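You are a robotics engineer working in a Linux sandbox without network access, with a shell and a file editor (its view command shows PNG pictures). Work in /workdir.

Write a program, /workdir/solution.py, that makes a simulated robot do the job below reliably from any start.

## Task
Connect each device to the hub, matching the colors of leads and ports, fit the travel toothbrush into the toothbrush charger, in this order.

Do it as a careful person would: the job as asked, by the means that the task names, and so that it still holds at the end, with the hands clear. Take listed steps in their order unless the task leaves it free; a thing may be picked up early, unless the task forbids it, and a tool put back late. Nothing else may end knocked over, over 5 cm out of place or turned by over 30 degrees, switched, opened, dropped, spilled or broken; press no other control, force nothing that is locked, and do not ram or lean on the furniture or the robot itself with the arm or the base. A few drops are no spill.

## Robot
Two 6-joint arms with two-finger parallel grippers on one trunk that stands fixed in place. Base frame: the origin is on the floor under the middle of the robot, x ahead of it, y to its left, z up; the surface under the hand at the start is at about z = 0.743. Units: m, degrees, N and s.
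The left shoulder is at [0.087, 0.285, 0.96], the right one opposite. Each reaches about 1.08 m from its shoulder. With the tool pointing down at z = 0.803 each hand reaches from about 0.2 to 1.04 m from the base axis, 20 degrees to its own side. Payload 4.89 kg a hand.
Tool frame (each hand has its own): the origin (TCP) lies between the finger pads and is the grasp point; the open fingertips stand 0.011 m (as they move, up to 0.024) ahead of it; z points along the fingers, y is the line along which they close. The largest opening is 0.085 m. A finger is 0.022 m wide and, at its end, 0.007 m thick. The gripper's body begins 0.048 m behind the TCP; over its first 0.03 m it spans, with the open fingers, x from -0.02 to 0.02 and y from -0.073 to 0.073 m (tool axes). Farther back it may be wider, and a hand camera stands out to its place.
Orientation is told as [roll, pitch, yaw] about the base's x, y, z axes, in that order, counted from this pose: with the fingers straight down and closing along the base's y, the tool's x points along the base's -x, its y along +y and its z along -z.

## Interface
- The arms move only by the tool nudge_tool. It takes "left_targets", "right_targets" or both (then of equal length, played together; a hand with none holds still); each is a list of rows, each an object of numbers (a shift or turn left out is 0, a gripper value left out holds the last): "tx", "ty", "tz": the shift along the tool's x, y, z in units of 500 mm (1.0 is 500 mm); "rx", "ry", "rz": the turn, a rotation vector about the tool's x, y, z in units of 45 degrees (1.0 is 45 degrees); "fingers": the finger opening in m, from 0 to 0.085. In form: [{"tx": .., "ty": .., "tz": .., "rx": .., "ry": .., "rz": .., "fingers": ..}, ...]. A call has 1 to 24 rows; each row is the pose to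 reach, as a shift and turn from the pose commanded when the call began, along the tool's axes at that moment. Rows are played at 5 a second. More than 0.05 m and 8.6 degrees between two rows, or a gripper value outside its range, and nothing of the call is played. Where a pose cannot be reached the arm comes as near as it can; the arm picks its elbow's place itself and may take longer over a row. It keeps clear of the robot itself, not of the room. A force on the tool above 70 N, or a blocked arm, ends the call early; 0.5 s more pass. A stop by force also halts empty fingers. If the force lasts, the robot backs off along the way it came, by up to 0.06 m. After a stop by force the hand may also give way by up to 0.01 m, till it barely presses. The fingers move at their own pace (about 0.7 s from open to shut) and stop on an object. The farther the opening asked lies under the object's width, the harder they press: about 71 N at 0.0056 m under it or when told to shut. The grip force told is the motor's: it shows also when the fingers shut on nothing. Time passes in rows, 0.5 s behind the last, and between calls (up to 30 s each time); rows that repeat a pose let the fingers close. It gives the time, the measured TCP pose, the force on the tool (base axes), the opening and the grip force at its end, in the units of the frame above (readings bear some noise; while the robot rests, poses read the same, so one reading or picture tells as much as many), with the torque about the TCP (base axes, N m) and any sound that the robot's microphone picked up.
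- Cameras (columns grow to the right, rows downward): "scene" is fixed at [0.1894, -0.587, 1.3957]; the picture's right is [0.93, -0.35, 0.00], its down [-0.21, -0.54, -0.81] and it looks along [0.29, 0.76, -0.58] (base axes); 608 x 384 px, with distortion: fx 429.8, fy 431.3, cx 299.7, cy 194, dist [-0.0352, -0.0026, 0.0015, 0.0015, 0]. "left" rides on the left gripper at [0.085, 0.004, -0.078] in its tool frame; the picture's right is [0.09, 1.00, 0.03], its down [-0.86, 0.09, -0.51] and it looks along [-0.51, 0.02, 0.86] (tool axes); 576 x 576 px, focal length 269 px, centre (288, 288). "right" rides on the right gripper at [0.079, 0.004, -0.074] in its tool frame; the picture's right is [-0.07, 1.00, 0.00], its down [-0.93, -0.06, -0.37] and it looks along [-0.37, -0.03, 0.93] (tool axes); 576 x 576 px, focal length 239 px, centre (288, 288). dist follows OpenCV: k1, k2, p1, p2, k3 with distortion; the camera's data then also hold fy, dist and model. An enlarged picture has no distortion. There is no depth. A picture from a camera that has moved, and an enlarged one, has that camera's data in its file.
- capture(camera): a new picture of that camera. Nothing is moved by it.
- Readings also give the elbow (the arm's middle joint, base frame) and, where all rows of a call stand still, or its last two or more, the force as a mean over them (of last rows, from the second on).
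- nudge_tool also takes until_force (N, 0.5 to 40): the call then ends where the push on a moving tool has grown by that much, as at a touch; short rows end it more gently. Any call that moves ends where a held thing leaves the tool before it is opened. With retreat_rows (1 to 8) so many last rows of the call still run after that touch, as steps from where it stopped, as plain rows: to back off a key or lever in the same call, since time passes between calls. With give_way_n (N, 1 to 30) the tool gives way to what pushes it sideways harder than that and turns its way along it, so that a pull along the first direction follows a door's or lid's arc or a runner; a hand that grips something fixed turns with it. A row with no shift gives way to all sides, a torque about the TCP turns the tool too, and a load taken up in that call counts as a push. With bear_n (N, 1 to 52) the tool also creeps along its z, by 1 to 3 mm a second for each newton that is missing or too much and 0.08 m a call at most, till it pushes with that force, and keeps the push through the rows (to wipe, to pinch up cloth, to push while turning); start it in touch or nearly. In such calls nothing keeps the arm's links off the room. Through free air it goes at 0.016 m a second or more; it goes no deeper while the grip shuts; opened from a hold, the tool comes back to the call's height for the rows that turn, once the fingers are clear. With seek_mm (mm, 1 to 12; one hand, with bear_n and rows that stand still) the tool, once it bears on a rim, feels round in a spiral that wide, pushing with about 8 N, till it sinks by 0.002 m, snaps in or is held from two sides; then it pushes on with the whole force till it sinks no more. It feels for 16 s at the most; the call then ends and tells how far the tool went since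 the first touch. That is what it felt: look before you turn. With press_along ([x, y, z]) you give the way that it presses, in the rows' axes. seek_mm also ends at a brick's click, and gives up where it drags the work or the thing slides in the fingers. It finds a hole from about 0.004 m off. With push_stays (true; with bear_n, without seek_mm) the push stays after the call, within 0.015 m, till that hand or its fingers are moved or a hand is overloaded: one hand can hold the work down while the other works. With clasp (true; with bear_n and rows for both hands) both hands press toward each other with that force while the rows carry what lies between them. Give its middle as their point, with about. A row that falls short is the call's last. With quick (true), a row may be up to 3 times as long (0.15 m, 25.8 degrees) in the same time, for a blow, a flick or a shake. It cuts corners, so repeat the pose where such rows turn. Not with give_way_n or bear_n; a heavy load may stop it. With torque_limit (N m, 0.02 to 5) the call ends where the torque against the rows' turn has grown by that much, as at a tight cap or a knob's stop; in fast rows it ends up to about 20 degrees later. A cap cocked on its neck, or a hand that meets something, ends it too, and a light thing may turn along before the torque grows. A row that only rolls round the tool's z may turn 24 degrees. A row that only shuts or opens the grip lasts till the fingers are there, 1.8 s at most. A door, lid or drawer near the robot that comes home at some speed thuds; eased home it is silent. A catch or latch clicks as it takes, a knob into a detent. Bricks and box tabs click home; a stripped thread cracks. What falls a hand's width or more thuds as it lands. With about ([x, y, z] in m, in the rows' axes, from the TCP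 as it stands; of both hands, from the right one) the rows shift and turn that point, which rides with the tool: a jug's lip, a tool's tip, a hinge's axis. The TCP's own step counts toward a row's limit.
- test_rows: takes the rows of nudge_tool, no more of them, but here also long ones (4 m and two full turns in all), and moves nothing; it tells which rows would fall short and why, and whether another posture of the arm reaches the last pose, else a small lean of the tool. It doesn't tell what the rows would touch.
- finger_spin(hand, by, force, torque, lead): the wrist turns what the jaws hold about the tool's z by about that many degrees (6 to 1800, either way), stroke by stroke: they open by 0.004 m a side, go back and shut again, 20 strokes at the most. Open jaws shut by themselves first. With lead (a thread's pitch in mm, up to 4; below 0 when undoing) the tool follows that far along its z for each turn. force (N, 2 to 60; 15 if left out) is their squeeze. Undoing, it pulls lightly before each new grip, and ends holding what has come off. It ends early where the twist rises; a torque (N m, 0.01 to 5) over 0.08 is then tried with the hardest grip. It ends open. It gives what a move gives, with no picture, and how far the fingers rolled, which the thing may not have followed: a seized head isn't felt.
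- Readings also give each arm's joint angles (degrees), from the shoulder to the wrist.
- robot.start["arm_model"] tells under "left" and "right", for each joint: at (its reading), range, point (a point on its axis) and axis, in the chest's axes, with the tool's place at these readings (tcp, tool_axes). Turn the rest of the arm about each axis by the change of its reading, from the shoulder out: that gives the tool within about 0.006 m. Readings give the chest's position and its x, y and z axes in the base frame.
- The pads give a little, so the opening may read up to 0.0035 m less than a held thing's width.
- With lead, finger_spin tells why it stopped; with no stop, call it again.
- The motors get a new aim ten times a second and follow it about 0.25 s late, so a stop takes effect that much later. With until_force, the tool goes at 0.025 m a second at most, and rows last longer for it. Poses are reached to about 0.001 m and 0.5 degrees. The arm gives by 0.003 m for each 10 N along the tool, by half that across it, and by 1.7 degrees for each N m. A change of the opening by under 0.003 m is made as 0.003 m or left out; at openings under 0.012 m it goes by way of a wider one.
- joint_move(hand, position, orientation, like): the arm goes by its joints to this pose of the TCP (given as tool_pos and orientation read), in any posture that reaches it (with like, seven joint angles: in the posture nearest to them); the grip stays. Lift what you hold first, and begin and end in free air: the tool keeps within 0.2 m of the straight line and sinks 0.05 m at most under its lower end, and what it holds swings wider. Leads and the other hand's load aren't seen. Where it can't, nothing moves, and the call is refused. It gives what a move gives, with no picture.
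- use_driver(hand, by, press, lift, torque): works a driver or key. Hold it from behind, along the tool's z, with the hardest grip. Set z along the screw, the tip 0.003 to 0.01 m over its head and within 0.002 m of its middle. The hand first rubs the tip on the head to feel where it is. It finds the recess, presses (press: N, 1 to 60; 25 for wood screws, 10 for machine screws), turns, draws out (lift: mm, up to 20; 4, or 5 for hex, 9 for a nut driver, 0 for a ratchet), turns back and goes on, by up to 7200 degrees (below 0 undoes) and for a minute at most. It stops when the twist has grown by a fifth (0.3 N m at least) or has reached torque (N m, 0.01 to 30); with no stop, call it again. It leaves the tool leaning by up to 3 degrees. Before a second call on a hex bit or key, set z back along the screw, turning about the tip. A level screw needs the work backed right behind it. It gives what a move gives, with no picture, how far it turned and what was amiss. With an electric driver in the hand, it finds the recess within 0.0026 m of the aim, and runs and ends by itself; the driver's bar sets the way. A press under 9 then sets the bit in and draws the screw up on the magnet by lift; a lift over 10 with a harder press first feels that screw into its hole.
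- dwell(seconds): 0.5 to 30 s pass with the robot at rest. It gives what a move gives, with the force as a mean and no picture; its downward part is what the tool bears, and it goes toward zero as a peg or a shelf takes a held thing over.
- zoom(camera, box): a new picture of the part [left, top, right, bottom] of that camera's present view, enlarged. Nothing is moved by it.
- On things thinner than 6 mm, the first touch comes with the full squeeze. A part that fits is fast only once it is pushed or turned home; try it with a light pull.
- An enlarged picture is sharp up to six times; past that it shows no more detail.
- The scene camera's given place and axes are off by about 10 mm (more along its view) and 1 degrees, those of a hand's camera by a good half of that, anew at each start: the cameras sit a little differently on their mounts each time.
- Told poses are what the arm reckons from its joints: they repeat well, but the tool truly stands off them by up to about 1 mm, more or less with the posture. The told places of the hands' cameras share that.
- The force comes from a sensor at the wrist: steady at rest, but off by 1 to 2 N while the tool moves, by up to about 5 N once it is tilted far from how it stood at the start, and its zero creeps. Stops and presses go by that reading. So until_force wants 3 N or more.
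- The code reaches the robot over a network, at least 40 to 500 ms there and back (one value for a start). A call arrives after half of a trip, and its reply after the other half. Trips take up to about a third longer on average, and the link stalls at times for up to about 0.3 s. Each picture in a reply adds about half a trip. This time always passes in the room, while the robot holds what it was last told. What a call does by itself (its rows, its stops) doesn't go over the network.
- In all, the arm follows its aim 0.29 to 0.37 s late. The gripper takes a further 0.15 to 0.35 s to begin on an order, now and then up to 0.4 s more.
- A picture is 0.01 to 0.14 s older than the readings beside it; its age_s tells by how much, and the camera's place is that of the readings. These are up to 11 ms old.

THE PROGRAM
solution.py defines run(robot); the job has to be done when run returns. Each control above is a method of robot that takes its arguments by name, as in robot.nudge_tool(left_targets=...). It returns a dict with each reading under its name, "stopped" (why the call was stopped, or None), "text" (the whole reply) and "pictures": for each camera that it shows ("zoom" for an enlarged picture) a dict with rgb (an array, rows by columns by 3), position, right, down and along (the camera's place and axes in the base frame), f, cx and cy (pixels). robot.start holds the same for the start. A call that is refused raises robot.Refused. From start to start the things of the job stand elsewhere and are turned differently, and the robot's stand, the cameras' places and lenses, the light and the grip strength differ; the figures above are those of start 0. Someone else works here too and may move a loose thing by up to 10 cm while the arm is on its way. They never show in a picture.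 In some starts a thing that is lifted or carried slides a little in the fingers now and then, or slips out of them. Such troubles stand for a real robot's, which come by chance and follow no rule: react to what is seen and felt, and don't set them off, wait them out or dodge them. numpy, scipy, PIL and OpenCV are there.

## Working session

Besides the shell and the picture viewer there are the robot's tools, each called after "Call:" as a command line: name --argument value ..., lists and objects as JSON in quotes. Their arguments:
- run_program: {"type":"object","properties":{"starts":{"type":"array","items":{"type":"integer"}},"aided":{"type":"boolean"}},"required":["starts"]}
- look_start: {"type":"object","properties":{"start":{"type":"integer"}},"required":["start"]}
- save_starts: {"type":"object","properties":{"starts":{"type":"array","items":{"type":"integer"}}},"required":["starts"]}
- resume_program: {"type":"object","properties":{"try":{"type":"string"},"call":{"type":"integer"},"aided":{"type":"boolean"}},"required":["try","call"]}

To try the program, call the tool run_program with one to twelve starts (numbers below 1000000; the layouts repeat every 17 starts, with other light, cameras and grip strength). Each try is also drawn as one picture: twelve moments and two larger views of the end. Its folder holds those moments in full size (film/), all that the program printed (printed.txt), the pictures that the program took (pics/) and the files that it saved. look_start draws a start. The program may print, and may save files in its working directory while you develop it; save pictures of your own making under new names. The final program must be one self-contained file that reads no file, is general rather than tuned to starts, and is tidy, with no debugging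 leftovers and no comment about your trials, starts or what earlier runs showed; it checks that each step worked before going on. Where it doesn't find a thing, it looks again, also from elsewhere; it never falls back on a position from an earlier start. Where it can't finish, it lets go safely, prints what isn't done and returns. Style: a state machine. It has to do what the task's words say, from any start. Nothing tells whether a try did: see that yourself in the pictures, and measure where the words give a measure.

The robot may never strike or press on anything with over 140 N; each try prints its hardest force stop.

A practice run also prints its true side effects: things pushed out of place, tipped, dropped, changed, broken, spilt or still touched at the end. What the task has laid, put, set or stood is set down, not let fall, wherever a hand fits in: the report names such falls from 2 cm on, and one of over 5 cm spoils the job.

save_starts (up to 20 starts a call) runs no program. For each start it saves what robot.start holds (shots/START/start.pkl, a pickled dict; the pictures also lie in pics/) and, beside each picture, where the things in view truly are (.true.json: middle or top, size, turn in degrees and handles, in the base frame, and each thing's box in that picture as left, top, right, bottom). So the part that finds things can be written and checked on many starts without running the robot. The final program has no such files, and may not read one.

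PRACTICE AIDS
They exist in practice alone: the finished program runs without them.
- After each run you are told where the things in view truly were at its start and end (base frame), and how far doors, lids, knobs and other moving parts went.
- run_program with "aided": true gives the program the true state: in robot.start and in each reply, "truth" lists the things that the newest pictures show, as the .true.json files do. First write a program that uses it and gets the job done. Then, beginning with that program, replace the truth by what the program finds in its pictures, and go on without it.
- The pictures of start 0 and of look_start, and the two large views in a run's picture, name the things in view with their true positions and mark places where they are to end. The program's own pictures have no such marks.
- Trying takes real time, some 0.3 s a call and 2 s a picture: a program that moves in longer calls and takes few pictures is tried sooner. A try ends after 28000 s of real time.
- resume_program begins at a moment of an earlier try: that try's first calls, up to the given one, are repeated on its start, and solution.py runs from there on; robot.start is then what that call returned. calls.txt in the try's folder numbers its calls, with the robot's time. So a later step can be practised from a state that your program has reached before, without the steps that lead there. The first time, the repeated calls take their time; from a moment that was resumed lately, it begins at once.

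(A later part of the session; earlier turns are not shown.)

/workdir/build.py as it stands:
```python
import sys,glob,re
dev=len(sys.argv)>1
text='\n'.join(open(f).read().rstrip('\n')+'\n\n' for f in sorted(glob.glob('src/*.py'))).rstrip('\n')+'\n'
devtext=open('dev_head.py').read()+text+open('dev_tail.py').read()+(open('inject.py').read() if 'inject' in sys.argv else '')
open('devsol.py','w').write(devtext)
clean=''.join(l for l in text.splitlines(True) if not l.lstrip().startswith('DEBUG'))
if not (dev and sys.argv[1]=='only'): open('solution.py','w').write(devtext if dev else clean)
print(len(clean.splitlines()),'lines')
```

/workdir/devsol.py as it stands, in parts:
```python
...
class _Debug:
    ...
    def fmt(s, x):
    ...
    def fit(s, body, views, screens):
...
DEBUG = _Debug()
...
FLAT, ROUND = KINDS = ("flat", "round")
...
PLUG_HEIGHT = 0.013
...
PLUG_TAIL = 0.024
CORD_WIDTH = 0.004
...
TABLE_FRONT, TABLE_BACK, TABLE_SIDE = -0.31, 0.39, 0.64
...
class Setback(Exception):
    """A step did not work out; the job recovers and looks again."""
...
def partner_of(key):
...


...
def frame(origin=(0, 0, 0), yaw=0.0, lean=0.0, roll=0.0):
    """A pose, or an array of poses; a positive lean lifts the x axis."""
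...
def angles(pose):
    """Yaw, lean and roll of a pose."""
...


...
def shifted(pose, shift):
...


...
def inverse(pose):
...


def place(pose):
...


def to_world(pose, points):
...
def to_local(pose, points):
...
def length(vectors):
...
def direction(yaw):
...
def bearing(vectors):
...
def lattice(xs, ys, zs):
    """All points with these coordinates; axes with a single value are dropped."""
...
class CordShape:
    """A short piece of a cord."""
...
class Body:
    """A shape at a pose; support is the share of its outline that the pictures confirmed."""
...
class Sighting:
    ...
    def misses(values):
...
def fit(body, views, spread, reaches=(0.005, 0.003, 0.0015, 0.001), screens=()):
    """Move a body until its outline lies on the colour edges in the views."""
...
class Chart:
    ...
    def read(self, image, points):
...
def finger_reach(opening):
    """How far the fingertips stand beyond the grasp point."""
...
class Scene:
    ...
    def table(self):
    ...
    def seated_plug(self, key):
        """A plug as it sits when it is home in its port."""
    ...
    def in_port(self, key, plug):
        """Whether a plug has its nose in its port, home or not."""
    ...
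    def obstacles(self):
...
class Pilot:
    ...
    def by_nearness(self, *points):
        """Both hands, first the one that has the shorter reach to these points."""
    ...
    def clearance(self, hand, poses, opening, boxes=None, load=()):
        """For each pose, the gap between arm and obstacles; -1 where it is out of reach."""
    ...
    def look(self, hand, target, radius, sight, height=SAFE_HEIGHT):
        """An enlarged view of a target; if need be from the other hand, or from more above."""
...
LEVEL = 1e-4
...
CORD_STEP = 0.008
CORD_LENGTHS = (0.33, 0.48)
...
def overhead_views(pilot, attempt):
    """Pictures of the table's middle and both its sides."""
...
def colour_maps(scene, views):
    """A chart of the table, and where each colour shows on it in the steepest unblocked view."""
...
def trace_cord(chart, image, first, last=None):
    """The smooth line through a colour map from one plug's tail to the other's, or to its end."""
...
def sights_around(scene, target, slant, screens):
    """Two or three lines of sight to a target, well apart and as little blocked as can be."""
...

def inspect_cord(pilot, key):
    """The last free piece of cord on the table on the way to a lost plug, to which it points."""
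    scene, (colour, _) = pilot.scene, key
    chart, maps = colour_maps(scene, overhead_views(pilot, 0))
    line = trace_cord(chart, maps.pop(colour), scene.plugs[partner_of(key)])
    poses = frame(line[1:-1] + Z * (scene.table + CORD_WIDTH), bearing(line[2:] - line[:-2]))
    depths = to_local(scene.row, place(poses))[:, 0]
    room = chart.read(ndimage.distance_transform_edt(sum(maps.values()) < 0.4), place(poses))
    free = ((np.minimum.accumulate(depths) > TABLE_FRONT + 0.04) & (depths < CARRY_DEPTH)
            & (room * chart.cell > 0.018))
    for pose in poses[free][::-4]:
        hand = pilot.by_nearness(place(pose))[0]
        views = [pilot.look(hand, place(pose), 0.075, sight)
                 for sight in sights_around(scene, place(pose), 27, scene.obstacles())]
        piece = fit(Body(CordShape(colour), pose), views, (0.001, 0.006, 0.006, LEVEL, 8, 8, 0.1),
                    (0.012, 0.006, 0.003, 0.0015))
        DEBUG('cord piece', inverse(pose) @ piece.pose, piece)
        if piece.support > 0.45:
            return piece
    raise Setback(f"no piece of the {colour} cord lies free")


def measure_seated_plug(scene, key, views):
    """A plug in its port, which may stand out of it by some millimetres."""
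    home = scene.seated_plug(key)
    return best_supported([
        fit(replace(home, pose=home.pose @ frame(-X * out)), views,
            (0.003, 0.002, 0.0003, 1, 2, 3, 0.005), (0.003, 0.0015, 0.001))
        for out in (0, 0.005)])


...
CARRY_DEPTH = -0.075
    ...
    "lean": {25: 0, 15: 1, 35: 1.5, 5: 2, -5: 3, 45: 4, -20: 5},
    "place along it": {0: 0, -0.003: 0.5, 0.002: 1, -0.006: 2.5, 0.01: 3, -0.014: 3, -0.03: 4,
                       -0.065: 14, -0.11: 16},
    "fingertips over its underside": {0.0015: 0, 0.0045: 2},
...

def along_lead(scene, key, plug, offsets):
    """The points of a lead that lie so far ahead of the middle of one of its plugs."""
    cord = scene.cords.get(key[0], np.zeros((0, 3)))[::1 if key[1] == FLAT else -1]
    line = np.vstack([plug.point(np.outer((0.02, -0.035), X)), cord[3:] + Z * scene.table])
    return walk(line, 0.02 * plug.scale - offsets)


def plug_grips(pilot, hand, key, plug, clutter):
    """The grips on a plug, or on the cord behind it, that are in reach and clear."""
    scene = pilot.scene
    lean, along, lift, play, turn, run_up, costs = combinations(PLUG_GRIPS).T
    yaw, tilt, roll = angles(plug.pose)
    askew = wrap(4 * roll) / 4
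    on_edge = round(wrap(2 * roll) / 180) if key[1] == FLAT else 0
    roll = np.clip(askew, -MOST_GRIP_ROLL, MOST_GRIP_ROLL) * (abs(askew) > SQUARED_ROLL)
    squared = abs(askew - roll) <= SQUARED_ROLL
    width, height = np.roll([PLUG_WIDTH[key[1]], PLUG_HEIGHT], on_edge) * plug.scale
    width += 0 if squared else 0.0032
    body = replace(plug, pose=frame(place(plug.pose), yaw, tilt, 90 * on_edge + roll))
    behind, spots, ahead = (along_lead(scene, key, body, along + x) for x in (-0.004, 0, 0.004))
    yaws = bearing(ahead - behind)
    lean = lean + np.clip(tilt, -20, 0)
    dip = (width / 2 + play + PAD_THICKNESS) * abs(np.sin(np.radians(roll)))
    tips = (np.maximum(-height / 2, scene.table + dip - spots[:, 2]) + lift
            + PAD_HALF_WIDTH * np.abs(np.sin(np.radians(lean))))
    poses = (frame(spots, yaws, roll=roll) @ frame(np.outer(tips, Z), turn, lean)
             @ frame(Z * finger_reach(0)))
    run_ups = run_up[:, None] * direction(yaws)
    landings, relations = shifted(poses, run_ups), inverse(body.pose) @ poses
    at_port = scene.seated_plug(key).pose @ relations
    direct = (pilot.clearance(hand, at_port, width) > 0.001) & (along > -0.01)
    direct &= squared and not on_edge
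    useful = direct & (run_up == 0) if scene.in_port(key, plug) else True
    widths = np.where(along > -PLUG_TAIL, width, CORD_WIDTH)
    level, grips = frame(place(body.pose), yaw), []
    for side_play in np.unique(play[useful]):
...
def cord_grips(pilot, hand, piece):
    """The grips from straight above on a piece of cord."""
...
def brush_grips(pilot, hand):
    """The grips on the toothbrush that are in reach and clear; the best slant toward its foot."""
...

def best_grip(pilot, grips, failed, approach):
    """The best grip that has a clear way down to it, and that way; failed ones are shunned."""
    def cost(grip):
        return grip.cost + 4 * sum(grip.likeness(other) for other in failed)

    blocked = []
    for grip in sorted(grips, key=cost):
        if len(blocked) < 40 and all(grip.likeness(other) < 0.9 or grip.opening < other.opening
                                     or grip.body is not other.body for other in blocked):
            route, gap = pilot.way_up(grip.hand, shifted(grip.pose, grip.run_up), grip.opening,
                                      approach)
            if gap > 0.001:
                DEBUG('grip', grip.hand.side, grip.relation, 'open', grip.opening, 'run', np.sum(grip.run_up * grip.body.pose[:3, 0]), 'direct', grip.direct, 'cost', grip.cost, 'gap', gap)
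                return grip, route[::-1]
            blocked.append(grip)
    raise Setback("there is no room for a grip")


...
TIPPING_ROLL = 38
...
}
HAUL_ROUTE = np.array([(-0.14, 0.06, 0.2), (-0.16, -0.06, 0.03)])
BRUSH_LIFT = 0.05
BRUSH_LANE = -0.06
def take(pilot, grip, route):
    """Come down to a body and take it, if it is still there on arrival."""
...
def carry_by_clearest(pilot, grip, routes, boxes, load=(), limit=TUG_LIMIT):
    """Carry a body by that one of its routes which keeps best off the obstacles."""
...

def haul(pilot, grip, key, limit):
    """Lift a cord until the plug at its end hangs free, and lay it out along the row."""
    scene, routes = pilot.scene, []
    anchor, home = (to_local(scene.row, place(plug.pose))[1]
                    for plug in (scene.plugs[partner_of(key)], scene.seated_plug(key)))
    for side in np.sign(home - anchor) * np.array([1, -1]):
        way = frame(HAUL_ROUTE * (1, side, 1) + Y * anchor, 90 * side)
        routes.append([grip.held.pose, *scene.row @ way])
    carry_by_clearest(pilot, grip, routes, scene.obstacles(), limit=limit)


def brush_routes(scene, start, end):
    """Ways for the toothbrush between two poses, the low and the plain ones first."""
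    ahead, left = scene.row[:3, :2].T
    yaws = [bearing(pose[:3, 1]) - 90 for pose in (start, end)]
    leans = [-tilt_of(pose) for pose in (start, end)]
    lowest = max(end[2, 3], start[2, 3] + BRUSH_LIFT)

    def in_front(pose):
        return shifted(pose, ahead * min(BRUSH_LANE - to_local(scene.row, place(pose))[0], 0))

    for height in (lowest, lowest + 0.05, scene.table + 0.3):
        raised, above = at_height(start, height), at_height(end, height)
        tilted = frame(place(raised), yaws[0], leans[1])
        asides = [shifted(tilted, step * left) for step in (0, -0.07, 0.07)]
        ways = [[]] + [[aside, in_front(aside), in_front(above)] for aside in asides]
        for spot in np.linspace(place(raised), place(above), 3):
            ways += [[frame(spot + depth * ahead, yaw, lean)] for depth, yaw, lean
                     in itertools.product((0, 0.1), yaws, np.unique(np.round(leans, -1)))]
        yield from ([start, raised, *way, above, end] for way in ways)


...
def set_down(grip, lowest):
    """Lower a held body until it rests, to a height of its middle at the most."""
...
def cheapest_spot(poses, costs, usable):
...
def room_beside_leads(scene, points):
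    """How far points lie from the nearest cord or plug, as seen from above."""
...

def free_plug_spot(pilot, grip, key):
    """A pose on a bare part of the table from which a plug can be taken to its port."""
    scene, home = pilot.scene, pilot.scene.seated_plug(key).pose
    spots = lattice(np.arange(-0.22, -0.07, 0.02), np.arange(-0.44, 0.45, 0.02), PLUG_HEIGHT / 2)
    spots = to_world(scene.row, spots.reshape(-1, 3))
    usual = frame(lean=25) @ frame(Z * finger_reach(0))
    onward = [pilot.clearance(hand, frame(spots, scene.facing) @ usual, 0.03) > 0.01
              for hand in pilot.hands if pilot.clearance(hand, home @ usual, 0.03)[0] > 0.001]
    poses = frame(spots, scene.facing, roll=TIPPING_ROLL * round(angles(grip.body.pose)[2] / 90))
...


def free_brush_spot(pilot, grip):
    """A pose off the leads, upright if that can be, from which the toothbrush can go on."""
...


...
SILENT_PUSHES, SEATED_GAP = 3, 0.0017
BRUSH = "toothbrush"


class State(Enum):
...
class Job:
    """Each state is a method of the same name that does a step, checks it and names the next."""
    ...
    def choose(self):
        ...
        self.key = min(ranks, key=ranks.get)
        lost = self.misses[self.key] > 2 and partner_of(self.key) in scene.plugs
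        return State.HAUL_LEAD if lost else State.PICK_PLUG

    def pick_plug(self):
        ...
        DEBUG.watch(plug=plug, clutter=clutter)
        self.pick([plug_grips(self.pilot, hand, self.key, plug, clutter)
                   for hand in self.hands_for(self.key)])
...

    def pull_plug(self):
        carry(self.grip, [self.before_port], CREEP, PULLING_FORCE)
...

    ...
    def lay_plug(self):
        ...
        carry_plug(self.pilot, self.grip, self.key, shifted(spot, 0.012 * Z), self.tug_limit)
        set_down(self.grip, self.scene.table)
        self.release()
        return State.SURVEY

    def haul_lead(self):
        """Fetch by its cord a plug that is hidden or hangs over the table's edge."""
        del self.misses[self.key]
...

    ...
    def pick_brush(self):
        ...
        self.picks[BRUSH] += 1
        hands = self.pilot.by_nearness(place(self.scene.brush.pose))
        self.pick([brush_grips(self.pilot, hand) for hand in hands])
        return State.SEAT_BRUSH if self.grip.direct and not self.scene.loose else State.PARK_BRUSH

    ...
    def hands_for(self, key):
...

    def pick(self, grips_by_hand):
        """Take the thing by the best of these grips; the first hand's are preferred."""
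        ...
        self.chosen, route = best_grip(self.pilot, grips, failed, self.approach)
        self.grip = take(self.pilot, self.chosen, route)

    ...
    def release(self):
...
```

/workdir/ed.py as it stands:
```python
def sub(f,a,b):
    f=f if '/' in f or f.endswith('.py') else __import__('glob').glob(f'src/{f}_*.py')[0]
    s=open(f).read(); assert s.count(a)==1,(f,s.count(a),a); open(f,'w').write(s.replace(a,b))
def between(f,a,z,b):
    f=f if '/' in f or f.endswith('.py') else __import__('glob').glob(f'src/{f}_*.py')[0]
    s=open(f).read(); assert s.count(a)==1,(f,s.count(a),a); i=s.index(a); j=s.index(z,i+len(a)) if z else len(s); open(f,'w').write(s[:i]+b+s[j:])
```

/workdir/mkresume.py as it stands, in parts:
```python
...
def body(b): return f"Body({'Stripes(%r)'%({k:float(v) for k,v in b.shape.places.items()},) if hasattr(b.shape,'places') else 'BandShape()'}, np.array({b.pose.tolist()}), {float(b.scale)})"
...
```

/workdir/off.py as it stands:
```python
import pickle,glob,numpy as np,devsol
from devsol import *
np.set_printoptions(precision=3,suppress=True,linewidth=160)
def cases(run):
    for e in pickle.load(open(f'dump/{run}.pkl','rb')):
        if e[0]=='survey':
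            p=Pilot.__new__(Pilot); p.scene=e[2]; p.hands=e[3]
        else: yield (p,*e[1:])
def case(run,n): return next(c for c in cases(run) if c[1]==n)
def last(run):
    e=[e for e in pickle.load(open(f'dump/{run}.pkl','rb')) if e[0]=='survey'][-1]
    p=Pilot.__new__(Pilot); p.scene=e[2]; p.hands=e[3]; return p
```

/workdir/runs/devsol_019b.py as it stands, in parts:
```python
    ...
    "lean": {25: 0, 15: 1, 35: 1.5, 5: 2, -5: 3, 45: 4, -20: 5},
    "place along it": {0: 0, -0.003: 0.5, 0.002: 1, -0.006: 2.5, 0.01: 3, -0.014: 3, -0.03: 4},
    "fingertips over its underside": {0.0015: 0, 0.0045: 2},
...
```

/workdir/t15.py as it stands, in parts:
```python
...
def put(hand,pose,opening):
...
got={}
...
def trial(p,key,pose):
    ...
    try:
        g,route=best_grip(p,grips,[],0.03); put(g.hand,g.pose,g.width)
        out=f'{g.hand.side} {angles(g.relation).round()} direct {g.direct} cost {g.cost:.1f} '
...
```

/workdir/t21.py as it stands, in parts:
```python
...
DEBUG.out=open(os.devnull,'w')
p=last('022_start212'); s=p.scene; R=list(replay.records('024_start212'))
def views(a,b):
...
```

```bash
cd /workdir && rm -rf src_026 && cp -r src src_026 && cat > e.py <<'E'
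from ed import *
sub('8','''-0.014: 3, -0.03: 4,
                       -0.065: 14, -0.11: 16},''','''-0.014: 3, -0.03: 4},''')
between('8','def along_lead(','def plug_grips(','')
sub('8','''    behind, spots, ahead = (along_lead(scene, key, body, along + x) for x in (-0.004, 0, 0.004))
    yaws = bearing(ahead - behind)
    lean = lean + np.clip(tilt, -20, 0)
''','''    spots, lean = to_world(body.pose, np.outer(along, X)), lean + np.clip(tilt, -20, 0)
''')
sub('8','frame(spots, yaws, roll=roll)','frame(spots, yaw, roll=roll)')
sub('8','run_up[:, None] * direction(yaws)','np.outer(run_up, direction(yaw))')
between('8','def best_grip(','''        if len(blocked) < 40''','''def ranked(grips_by_hand, failed):
    """Grips by rising cost; the first hand's are preferred and those like failed ones shunned."""
    grips = [replace(grip, cost=grip.cost + 2 * rank + 4 * sum(map(grip.likeness, failed)))
             for rank, grips in enumerate(grips_by_hand) for grip in grips]
    return sorted(grips, key=lambda grip: grip.cost)


def first_clear(pilot, grips, approach):
    """The first of the grips that has a clear way down to it, and that way."""
    blocked = []
    for grip in grips:
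''')
between('8','def haul(','def brush_routes(','''def hanging_over(poses, rest):
    """Where a cord is held before it is laid at a pose, so that its last stretch hangs free."""
    return poses @ frame((rest / 2, 0, min(rest + 0.06, 0.19)), lean=-25)


def haul(pilot, grip, spot, rest, limit):
    """Lift a cord until its plug has come free, and trail it down to just over a spot."""
    start, ending = grip.held.pose, [hanging_over(spot, rest), shifted(spot, 0.02 * Z)]
    routes = [[start, shifted(start, lift * Z), *ending] for lift in (0.02, 0.12)]
    carry_by_clearest(pilot, grip, routes, pilot.scene.obstacles(), limit=limit)


''')
sub('8','HAUL_ROUTE = np.array([(-0.14, 0.06, 0.2), (-0.16, -0.06, 0.03)])\n','')
between('8','def free_plug_spot(','def free_brush_spot(','''def free_plug_spot(pilot, grip, key, rest=0.0):
    """Where to lay a plug, or its cord when held so far behind it, on a bare part of the table."""
    scene, home = pilot.scene, pilot.scene.seated_plug(key).pose
    spots = lattice(np.arange(-0.22, -0.07, 0.02), np.arange(-0.44, 0.45, 0.02), PLUG_HEIGHT / 2)
    yaws = (-90, -45, 0, 45, 90) if rest else [0]
    plugs = scene.row @ np.concatenate([frame(spots.reshape(-1, 3), yaw) for yaw in yaws])
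    poses = plugs @ frame(-X * rest, roll=TIPPING_ROLL * round(angles(grip.body.pose)[2] / 90))
    highest = hanging_over(poses, rest) if rest else poses
    usual = frame(lean=25) @ frame(Z * finger_reach(0))
    onward = [pilot.clearance(hand, plugs @ usual, 0.03) > 0.01
              for hand in pilot.hands if pilot.clearance(hand, home @ usual, 0.03)[0] > 0.001]
    reached = [pilot.clearance(grip.hand, held @ grip.relation, grip.opening) > 0.01
               for held in (poses, highest)]
    on_table = to_local(scene.row, place(poses))[:, 0] > TABLE_FRONT + 0.06
    spots, partner = place(plugs), scene.plugs.get(partner_of(key), grip.body)
    costs = (length(place(poses) - place(grip.body.pose)) + 0.5 * length(spots - place(home))
             + 0.05 * length(poses[:, :3, 0] - grip.body.pose[:3, 0])
             + 8 * np.maximum(0.04 + 0.2 * rest - room_beside_leads(scene, spots), 0)
             + 3 * np.maximum(0.12 - length((spots - place(scene.brush.pose))[:, :2]), 0)
             + 8 * np.maximum(length(place(highest) - place(partner.pose)) + 0.5 * rest - 0.32, 0))
    return cheapest_spot(poses, costs, on_table & np.all(reached, 0) & np.any(onward, 0))


''')
between('6','def inspect_cord(','\n\ndef measure_seated_plug','''def inspect_cord(pilot, key):
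    """The free piece of cord nearest to a plug, pointing to it, and the length of lead between."""
    scene, (colour, _) = pilot.scene, key
    if partner_of(key) not in scene.plugs:
        raise Setback(f"the {colour} lead cannot be followed")
    chart, maps = colour_maps(scene, overhead_views(pilot, 0))
    line = trace_cord(chart, maps.pop(colour), scene.plugs[partner_of(key)])
    poses = frame(line[1:-1] + Z * (scene.table + CORD_WIDTH), bearing(line[2:] - line[:-2]))
    rests = np.mean(CORD_LENGTHS) + PLUG_TAIL - CORD_STEP * np.arange(len(poses))
    depths = to_local(scene.row, place(poses))[:, 0]
    room = chart.read(ndimage.distance_transform_edt(sum(maps.values()) < 0.4), place(poses))
    free = ((depths > TABLE_FRONT + 0.04) & (depths < CARRY_DEPTH) & (room * chart.cell > 0.02)
            & (rests > 0.08) & (rests < 0.3))
    for pose, rest in zip(poses[free][::-4], rests[free][::-4]):
        hand = pilot.by_nearness(place(pose))[0]
        views = [pilot.look(hand, place(pose), 0.075, sight)
                 for sight in sights_around(scene, place(pose), 27, scene.obstacles())]
        piece = fit(Body(CordShape(colour), pose), views, (0.001, 0.006, 0.01, LEVEL, 8, 8, 0.1),
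                    (0.012, 0.006, 0.003, 0.0015))
        DEBUG('cord piece', rest, inverse(pose) @ piece.pose, piece)
        if piece.support > 0.45:
            return piece, rest
    raise Setback(f"no piece of the {colour} cord lies free")
''')
sub('9','''        lost = self.misses[self.key] > 2 and partner_of(self.key) in scene.plugs
        return State.HAUL_LEAD if lost else State.PICK_PLUG
''','''        return State.HAUL_LEAD if self.misses[self.key] > 2 else State.PICK_PLUG
''')
between('9','''        self.pick([plug_grips(''','''    def pull_plug''','''        grips = ranked([plug_grips(self.pilot, hand, self.key, plug, clutter)
                        for hand in self.hands_for(self.key)], self.failed_grips[self.key])
        if scene.in_port(self.key, plug):
            self.pick(grips)
            return State.PULL_PLUG if self.pushes[self.key] % 3 == 2 else State.PUSH_PLUG
        DEBUG('   cheapest', grips and grips[0].cost)
        if (not grips or grips[0].cost > HAUL_COST) and self.picks[self.key] % 3:
            return State.HAUL_LEAD
        self.pick(grips)
        return State.CARRY_PLUG if self.grip.direct else State.LAY_PLUG

''')
between('9','''        """Fetch by its cord a plug''','''        set_down(self.grip, self.scene.table)
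        self.release()
        return State.SURVEY

    def check_ports''','''        """Fetch by its cord a plug that is hidden, hemmed in or hanging over the table's edge."""
        del self.misses[self.key]
        piece, rest = inspect_cord(self.pilot, self.key)
        grips = [cord_grips(self.pilot, hand, piece)
                 for hand in self.pilot.by_nearness(place(piece.pose))]
        self.pick(ranked(grips, []))
        spot = free_plug_spot(self.pilot, self.grip, self.key, rest)
        DEBUG('   haul to', inverse(self.scene.row) @ spot, 'from', inverse(self.scene.row) @ piece.pose)
        haul(self.pilot, self.grip, spot, rest, self.tug_limit)
''')
sub('9','''        hands = self.pilot.by_nearness(place(self.scene.brush.pose))
        self.pick([brush_grips(self.pilot, hand) for hand in hands])
''','''        grips = [brush_grips(self.pilot, hand)
                 for hand in self.pilot.by_nearness(place(self.scene.brush.pose))]
        self.pick(ranked(grips, self.failed_grips[BRUSH]))
''')
between('9','    def pick(self, grips_by_hand):','        self.grip = take(','''    def pick(self, grips):
        self.chosen, route = first_clear(self.pilot, grips, self.approach)
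''')
sub('9','BRUSH = "toothbrush"\n','# Where every grip on a plug costs more than this, it is drawn out by its cord.\nHAUL_COST = 13\nBRUSH = "toothbrush"\n')
E
python3 e.py && cat > inject_haul.py <<'E'

_pp = Job.pick_plug
_n = {}
def _pp2(self):
    global HAUL_COST
    if not _n:
        _n.update(n=0, at=set(np.random.default_rng(int(self.scene.hub.pose[0, 3] * 1e5)).choice(np.arange(1, 8), 2, replace=False)))
    HAUL_COST = -1 if _n['n'] in _n['at'] else 13
    _n['n'] += 1
    return _pp(self)
Job.pick_plug = _pp2
E
cp inject_haul.py inject.py && python3 build.py dev && cp devsol.py runs/devsol_027.py && awk 'length>100 && !/DEBUG/ {print FILENAME": "FNR}' src/*.py; cat > t23.py <<'E'
from t15 import *
import time
p=last('022_start212'); s=p.scene; key=('orange',FLAT)
piece=Body(CordShape('orange'),frame((.3976,.2,.755),-174.6,-4.5))
g,route=first_clear(p,ranked([cord_grips(p,h,piece) for h in p.by_nearness(place(piece.pose))],[]),0.03); put(g.hand,g.pose,0.003)
t=time.time(); spot=free_plug_spot(p,g,key,0.2); print(time.time()-t,DEBUG.fmt(inverse(s.row)@spot)); haul(p,g,spot,0.2,5); print([DEBUG.fmt(inverse(s.row)@x) for x in got['poses']], to_local(s.row,place(s.plugs['orange',ROUND].pose)))
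print(trial(p,('blue',FLAT),frame((.632,.003,.749),25,0,100)))
E
sed -i 's/g,route=best_grip(p,grips,\[\],0.03)/g,route=first_clear(p,ranked([grips],[]),0.03)/' t15.py; python3 t23.py
```

```text
2344 lines
1.3676631450653076 [-221.4, 218.6, 6.5] ylr [45.0, 0.0, -0.0]
['[-269.3, 247.9, 34.2] ylr [-169.7, -4.5, 0.0]', '[-150.7, 289.3, 196.5] ylr [45.0, -25.0, -0.0]', '[-221.4, 218.6, 26.5] ylr [45.0, 0.0, 0.0]'] [-0.015  0.305  0.024]
(np.float64(0.09500000007057574), 'right [-25.   0.  90.] direct False cost 6.5 goal [-0.08 -0.12] top 0.095')
```

```bash
cd /workdir && ls && wc -l src/* && ls runs | tail -30 && cat inject.py
```

```text
an1.py
an2.py
an3.py
an4.py
an5.py
build.py
cal.pkl
calls.py
dev_head.py
dev_tail.py
devsol.py
dry.py
dump
dump.py
e.py
ed.py
ends.py
inject.py
inject_drop.py
inject_haul.py
inject_seek.py
job_stage1.py
lay.py
lg
lib0.py
mkexp.py
mkresume.py
mont.py
mont2.py
off.py
pics
pics.py
pp.py
pq.py
replay.py
runs
sb
shots
showfits.py
solution.py
src
src_022
src_026
st.py
start0
t1.py
t10.py
t11.py
t12.py
t13.py
t14.py
t15.py
t16.py
t17.py
t18.py
t19.py
t2.py
t20.py
t21.py
t22.py
t23.py
t3.py
t4.py
t5.py
t6.py
t7.py
t8.py
t9.py
tile.py
tr.py
tune.py
v
   211 src/1_base.py
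   320 src/2_vision.py
   202 src/3_hand.py
   226 src/4_scene.py
   140 src/5_find.py
   348 src/6_survey.py
   163 src/7_plan.py
   447 src/8_handle.py
   310 src/9_job.py
  2367 total
022_start222
022_start223
023_start212
024_start212
025_start212
026_start212
026_start224
026_start225
026_start226
026_start227
026_start228
026_start229
026_start230
026_start231
026_start232
026_start233
026_start246
clean_020.py
devsol_014.py
devsol_015.py
devsol_016.py
devsol_019.py
devsol_019b.py
devsol_021.py
devsol_022.py
devsol_023.py
devsol_024.py
devsol_025.py
devsol_026.py
devsol_027.py

_pp = Job.pick_plug
_n = {}
def _pp2(self):
    global HAUL_COST
    if not _n:
        _n.update(n=0, at=set(np.random.default_rng(int(self.scene.hub.pose[0, 3] * 1e5)).choice(np.arange(1, 8), 2, replace=False)))
    HAUL_COST = -1 if _n['n'] in _n['at'] else 13
    _n['n'] += 1
    return _pp(self)
Job.pick_plug = _pp2
```

```bash
cd /workdir && cat src/9_job.py && cat build.py
```

```text
# ---------------------------------------------------------------------------- state machine

MOST_PICKS, MOST_SETBACKS, MOST_STEPS = 10, 16, 240
# A plug is home once it has snapped in, or had this many pushes, and shows no wider gap.
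SILENT_PUSHES, SEATED_GAP = 3, 0.0017
# Where every grip on a plug costs more than this, it is drawn out by its cord.
HAUL_COST = 13
BRUSH = "toothbrush"


class State(Enum):
    FIND_HUB = auto()
    CALIBRATE = auto()
    FIND_DEVICES = auto()
    FIND_BRUSH = auto()
    SURVEY = auto()
    CHOOSE = auto()
    PICK_PLUG = auto()
    PULL_PLUG = auto()
    CARRY_PLUG = auto()
    PUSH_PLUG = auto()
    LAY_PLUG = auto()
    HAUL_LEAD = auto()
    CHECK_PORTS = auto()
    PICK_BRUSH = auto()
    PARK_BRUSH = auto()
    SEAT_BRUSH = auto()
    RECOVER = auto()
    FINISH = auto()
    DONE = auto()


class Job:
    """Each state is a method of the same name that does a step, checks it and names the next."""

    def __init__(self, robot):
        self.troubles = (Setback, robot.Refused)
        self.scene = Scene()
        self.pilot = Pilot(robot, self.scene)
        self.setbacks = Counter()
        self.picks = Counter()
        self.misses = Counter()
        self.pushes = Counter()
        self.previous = None
        self.key = None
        self.failed_grips = defaultdict(list)
        self.chosen = None
        self.grip = None
        DEBUG.watch(scene=self.scene, pilot=self.pilot, job=self)

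    def run(self):
        state = State.FIND_HUB
        for step in itertools.count():
            worn_out = step > MOST_STEPS or self.setbacks[state] >= MOST_SETBACKS
            if worn_out and (self.grip is None or state is State.RECOVER):
                state = State.FINISH
            DEBUG('==', state.name, self.key if 'PLUG' in state.name else '')
            try:
                following = getattr(self, state.name.lower())()
            except self.troubles as trouble:
                print(f"{state.name}: {trouble}")
                DEBUG('!! SETBACK', state.name, trouble)
                self.setbacks[state] += 1
                following = State.DONE if state is State.FINISH else State.RECOVER
            if following is State.DONE:
                return
            self.previous, state = state, following

    def find_hub(self):
        self.scene.hub = None
        tries = self.setbacks[State.FIND_HUB] + self.setbacks[State.CALIBRATE]
        self.scene.hub = find_hub(self.pilot, tries)
        return State.CALIBRATE

    def calibrate(self):
        first, second = self.pilot.hands
        self.scene.hub = calibrate(self.pilot, first)
        second.bias += place(self.scene.hub.pose) - place(calibrate(self.pilot, second).pose)
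        DEBUG('hub', self.scene.hub, 'bias', second.bias * 1e3)
        if length(second.bias) > 0.006:
            raise Setback("the two hands disagree about the hub")
        return State.FIND_DEVICES

    def find_devices(self):
        find_devices(self.pilot, self.setbacks[State.FIND_DEVICES])
        self.scene.charger = find_charger(self.pilot, self.setbacks[State.FIND_DEVICES])
        return State.FIND_BRUSH

    def find_brush(self):
        self.scene.brush = find_brush(self.pilot, self.setbacks[State.FIND_BRUSH])
        DEBUG('brush', DEBUG.true('travel toothbrush', self.scene.brush))
        return State.SURVEY

    def survey(self):
        scene = self.scene
        views = overhead_views(self.pilot, self.misses[self.key])
        just_seen = self.previous is State.FIND_BRUSH
        if not (just_seen or still_shows(scene.brush, views, scene.fixtures())):
            return State.FIND_BRUSH
        survey_leads(scene, views)
        DEBUG.survey(scene, views)
        return State.CHOOSE

    def choose(self):
        scene = self.scene
        if not scene.loose:
            return State.CHECK_PORTS
        DEBUG('   brush margin', brush_margin(scene, place(scene.brush.pose))[0])
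        stuck = any(len(self.failed_grips[key]) > 1 for key in scene.loose)
        in_the_way = brush_margin(scene, place(scene.brush.pose))[0] < (0.035 if stuck else 0)
        if (in_the_way or self.brush_is_home()) and self.picks[BRUSH] < 4:
            return State.PICK_BRUSH
        ranks = {key: risk + 0.4 * max(self.picks[key] - 1, 0)
                 for key, risk in Planner(scene).ranking().items() if self.picks[key] < MOST_PICKS}
        DEBUG('ranks', ranks)
        if not ranks:
            return State.FINISH
        self.key = min(ranks, key=ranks.get)
        return State.HAUL_LEAD if self.misses[self.key] > 2 else State.PICK_PLUG

    def pick_plug(self):
        scene = self.scene
        self.picks[self.key] += 1
        self.misses[self.key] += 1
        plug, clutter = inspect_plug(self.pilot, self.hands_for(self.key)[0], self.key)
        del self.misses[self.key]
        if plug.shape.kind != self.key[1]:
            scene.swap_ends(self.key)
            self.key = partner_of(self.key)
        DEBUG.watch(plug=plug, clutter=clutter)
        grips = ranked([plug_grips(self.pilot, hand, self.key, plug, clutter)
                        for hand in self.hands_for(self.key)], self.failed_grips[self.key])
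        if scene.in_port(self.key, plug):
            self.pick(grips)
            return State.PULL_PLUG if self.pushes[self.key] % 3 == 2 else State.PUSH_PLUG
        DEBUG('   cheapest', grips and grips[0].cost)
        if (not grips or grips[0].cost > HAUL_COST) and self.picks[self.key] % 3:
            return State.HAUL_LEAD
        self.pick(grips)
        return State.CARRY_PLUG if self.grip.direct else State.LAY_PLUG

    def pull_plug(self):
        carry(self.grip, [self.before_port], CREEP, PULLING_FORCE)
        return State.CARRY_PLUG

    def carry_plug(self):
        """Bring the plug before its port, and lift it anew if a cord has come along."""
        for _ in range(3):
            carry_plug(self.pilot, self.grip, self.key, self.before_port, self.tug_limit)
            if not cord_across_port(self.grip.hand, self.scene.seated_plug(self.key)):
                break
        self.grip = regauge_plug(self.grip)
        return State.PUSH_PLUG

    def push_plug(self):
        key, hand = self.key, self.grip.hand
        home, nose = self.scene.seated_plug(key).pose, X * (PLUG_LENGTH / 2 + PLUG_NOSE)
        self.pushes[key] += 1
        snaps = hand.snaps_heard
        for attempt, most_at_mouth in enumerate(PLUG_FORCES[1::2]):
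            in_line = home @ frame(X * to_local(home, place(self.grip.held.pose))[0])
            hand.move([in_line @ self.grip.relation], CREEP, until_force=PLUG_FORCES[0])
            if push_home(self.grip, home, nose, PLUG_FORCES, most_at_mouth, seek=attempt > 0):
                break
            carry(self.grip, [self.before_port], CREEP, PULLING_FORCE)
            self.grip = regauge_plug(self.grip)
        else:
            raise Setback(f"the {name_of(key)} did not go home")
        self.release()
        latched = hand.snaps_heard > snaps or self.pushes[key] >= SILENT_PUSHES
        if not (latched and self.check_port(key, hand)):
            raise Setback(f"the {name_of(key)} does not sit right in its port")
        return State.SURVEY

    def lay_plug(self):
        spot = free_plug_spot(self.pilot, self.grip, self.key)
        carry_plug(self.pilot, self.grip, self.key, shifted(spot, 0.012 * Z), self.tug_limit)
        set_down(self.grip, self.scene.table)
        self.release()
        return State.SURVEY

    def haul_lead(self):
        """Fetch by its cord a plug that is hidden, hemmed in or hanging over the table's edge."""
        del self.misses[self.key]
        piece, rest = inspect_cord(self.pilot, self.key)
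        grips = [cord_grips(self.pilot, hand, piece)
                 for hand in self.pilot.by_nearness(place(piece.pose))]
        self.pick(ranked(grips, []))
        spot = free_plug_spot(self.pilot, self.grip, self.key, rest)
        DEBUG('   haul to', inverse(self.scene.row) @ spot, 'from', inverse(self.scene.row) @ piece.pose)
        haul(self.pilot, self.grip, spot, rest, self.tug_limit)
        set_down(self.grip, self.scene.table)
        self.release()
        return State.SURVEY

    def check_ports(self):
        scene = self.scene
        for key in sorted(PLUGS, key=lambda key: -scene.seated_plug(key).pose[1, 3]):
            if not self.check_port(key, self.pilot.by_nearness(place(scene.plugs[key].pose))[0]):
                raise Setback(f"the {name_of(key)} has come out of its port")
        return State.FINISH if self.brush_is_home() else State.PICK_BRUSH

    def pick_brush(self):
        self.key = BRUSH
        self.picks[BRUSH] += 1
        grips = [brush_grips(self.pilot, hand)
                 for hand in self.pilot.by_nearness(place(self.scene.brush.pose))]
        self.pick(ranked(grips, self.failed_grips[BRUSH]))
        return State.SEAT_BRUSH if self.grip.direct and not self.scene.loose else State.PARK_BRUSH

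    def park_brush(self):
        spot = free_brush_spot(self.pilot, self.grip)
        self.bring_brush_over(spot, 0.01)
        set_down(self.grip, spot[2, 3] - 0.012)
        self.release()
        return State.FIND_BRUSH

    def seat_brush(self):
        home = cup_poses(self.pilot, self.grip.hand, self.chosen.relation)[0]
        self.bring_brush_over(home, CUP_RIM - CUP_FLOOR + 0.005)
        set_down(self.grip, home[2, 3] - 0.01)
        DEBUG('   lowered', to_local(home, place(self.grip.held.pose)) * 1e3, self.grip.hand.force)
        for forces in BRUSH_FORCES:
            if push_home(self.grip, home, -Z * BAND_HEIGHT, forces, forces[-1]):
                self.release()
                return State.FIND_BRUSH
            self.grip = regauge_brush(self.grip)
        raise Setback("the toothbrush did not go into its charger")

    def recover(self):
        """Put down what is held, in a free spot or else right where it is, and look again."""
        if self.chosen:
            self.failed_grips[self.key].append(self.chosen)
        first_trouble, self.chosen = self.chosen is not None, None
        if self.grip and self.grip.hand.squeeze():
            if first_trouble and self.grip.fits:
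                return State.PARK_BRUSH if self.key == BRUSH else State.LAY_PLUG
            set_down(self.grip, self.scene.table)
        if self.grip:
            self.release()
        if self.scene.charger:
            return State.FIND_BRUSH
        return State.FIND_DEVICES if self.previous is State.FIND_DEVICES else State.FIND_HUB

    def finish(self):
        for key in self.scene.loose:
            print(f"Not done: the {name_of(key)} is not in its port.")
        if not self.brush_is_home():
            print("Not done: the toothbrush is not in its charger.")
        if self.grip:
            set_down(self.grip, self.scene.table)
            self.release()
        for hand in self.pilot.hands:
            self.pilot.rise(hand)
        return State.DONE

    @property
    def approach(self):
        """How far the hand goes straight to and from the thing."""
        return 0.07 if self.key == BRUSH else 0.03

    @property
    def before_port(self):
        return self.scene.seated_plug(self.key).pose @ frame(-X * STANDOFF)

    @property
    def tug_limit(self):
        return TUG_LIMIT + 1.5 * min(len(self.failed_grips[self.key]) // 2, 4)

    def hands_for(self, key):
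        plugs = self.scene.plugs.get(key), self.scene.seated_plug(key)
        return self.pilot.by_nearness(*(place(plug.pose) for plug in plugs if plug))

    def pick(self, grips):
        self.chosen, route = first_clear(self.pilot, grips, self.approach)
        self.grip = take(self.pilot, self.chosen, route)

    def bring_brush_over(self, pose, height):
        carry_brush(self.pilot, self.grip, pose)
        self.grip = regauge_brush(self.grip)
        carry(self.grip, [shifted(pose, Z * height)], CREEP)

    def check_port(self, key, hand):
        """Look whether a plug sits home in its port, and note it."""
        scene, home = self.scene, self.scene.seated_plug(key).pose
        view = self.pilot.look(hand, place(home), 0.05, line_of_sight(scene.facing, 12))
        plug = measure_seated_plug(scene, key, [view])
        DEBUG('port', key, inverse(home) @ plug.pose, plug.support, 'home', DEBUG.true(key, scene.seated_plug(key)))
        scene.seated.discard(key)
        if plug.support > 0.35 and -to_local(home, place(plug.pose))[0] < SEATED_GAP:
            scene.seated.add(key)
        return key in scene.seated

    def brush_is_home(self):
        brush = self.scene.brush
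        if brush is None:
            return False
        miss = brush.point(-Z * BAND_HEIGHT) - self.scene.cup(CUP_FLOOR)
        DEBUG('   brush miss', miss * 1e3)
        return length(miss[:2]) < 0.008 and abs(miss[2]) < 0.003

    def release(self):
        grip, self.grip, self.chosen = self.grip, None, None
        if self.key == BRUSH:
            self.scene.brush = grip.held
        let_go(self.pilot, grip, self.approach)


def run(robot):
    Job(robot).run()
import sys,glob,re
dev=len(sys.argv)>1
text='\n'.join(open(f).read().rstrip('\n')+'\n\n' for f in sorted(glob.glob('src/*.py'))).rstrip('\n')+'\n'
devtext=open('dev_head.py').read()+text+open('dev_tail.py').read()+(open('inject.py').read() if 'inject' in sys.argv else '')
open('devsol.py','w').write(devtext)
clean=''.join(l for l in text.splitlines(True) if not l.lstrip().startswith('DEBUG'))
if not (dev and sys.argv[1]=='only'): open('solution.py','w').write(devtext if dev else clean)
print(len(clean.splitlines()),'lines')
```

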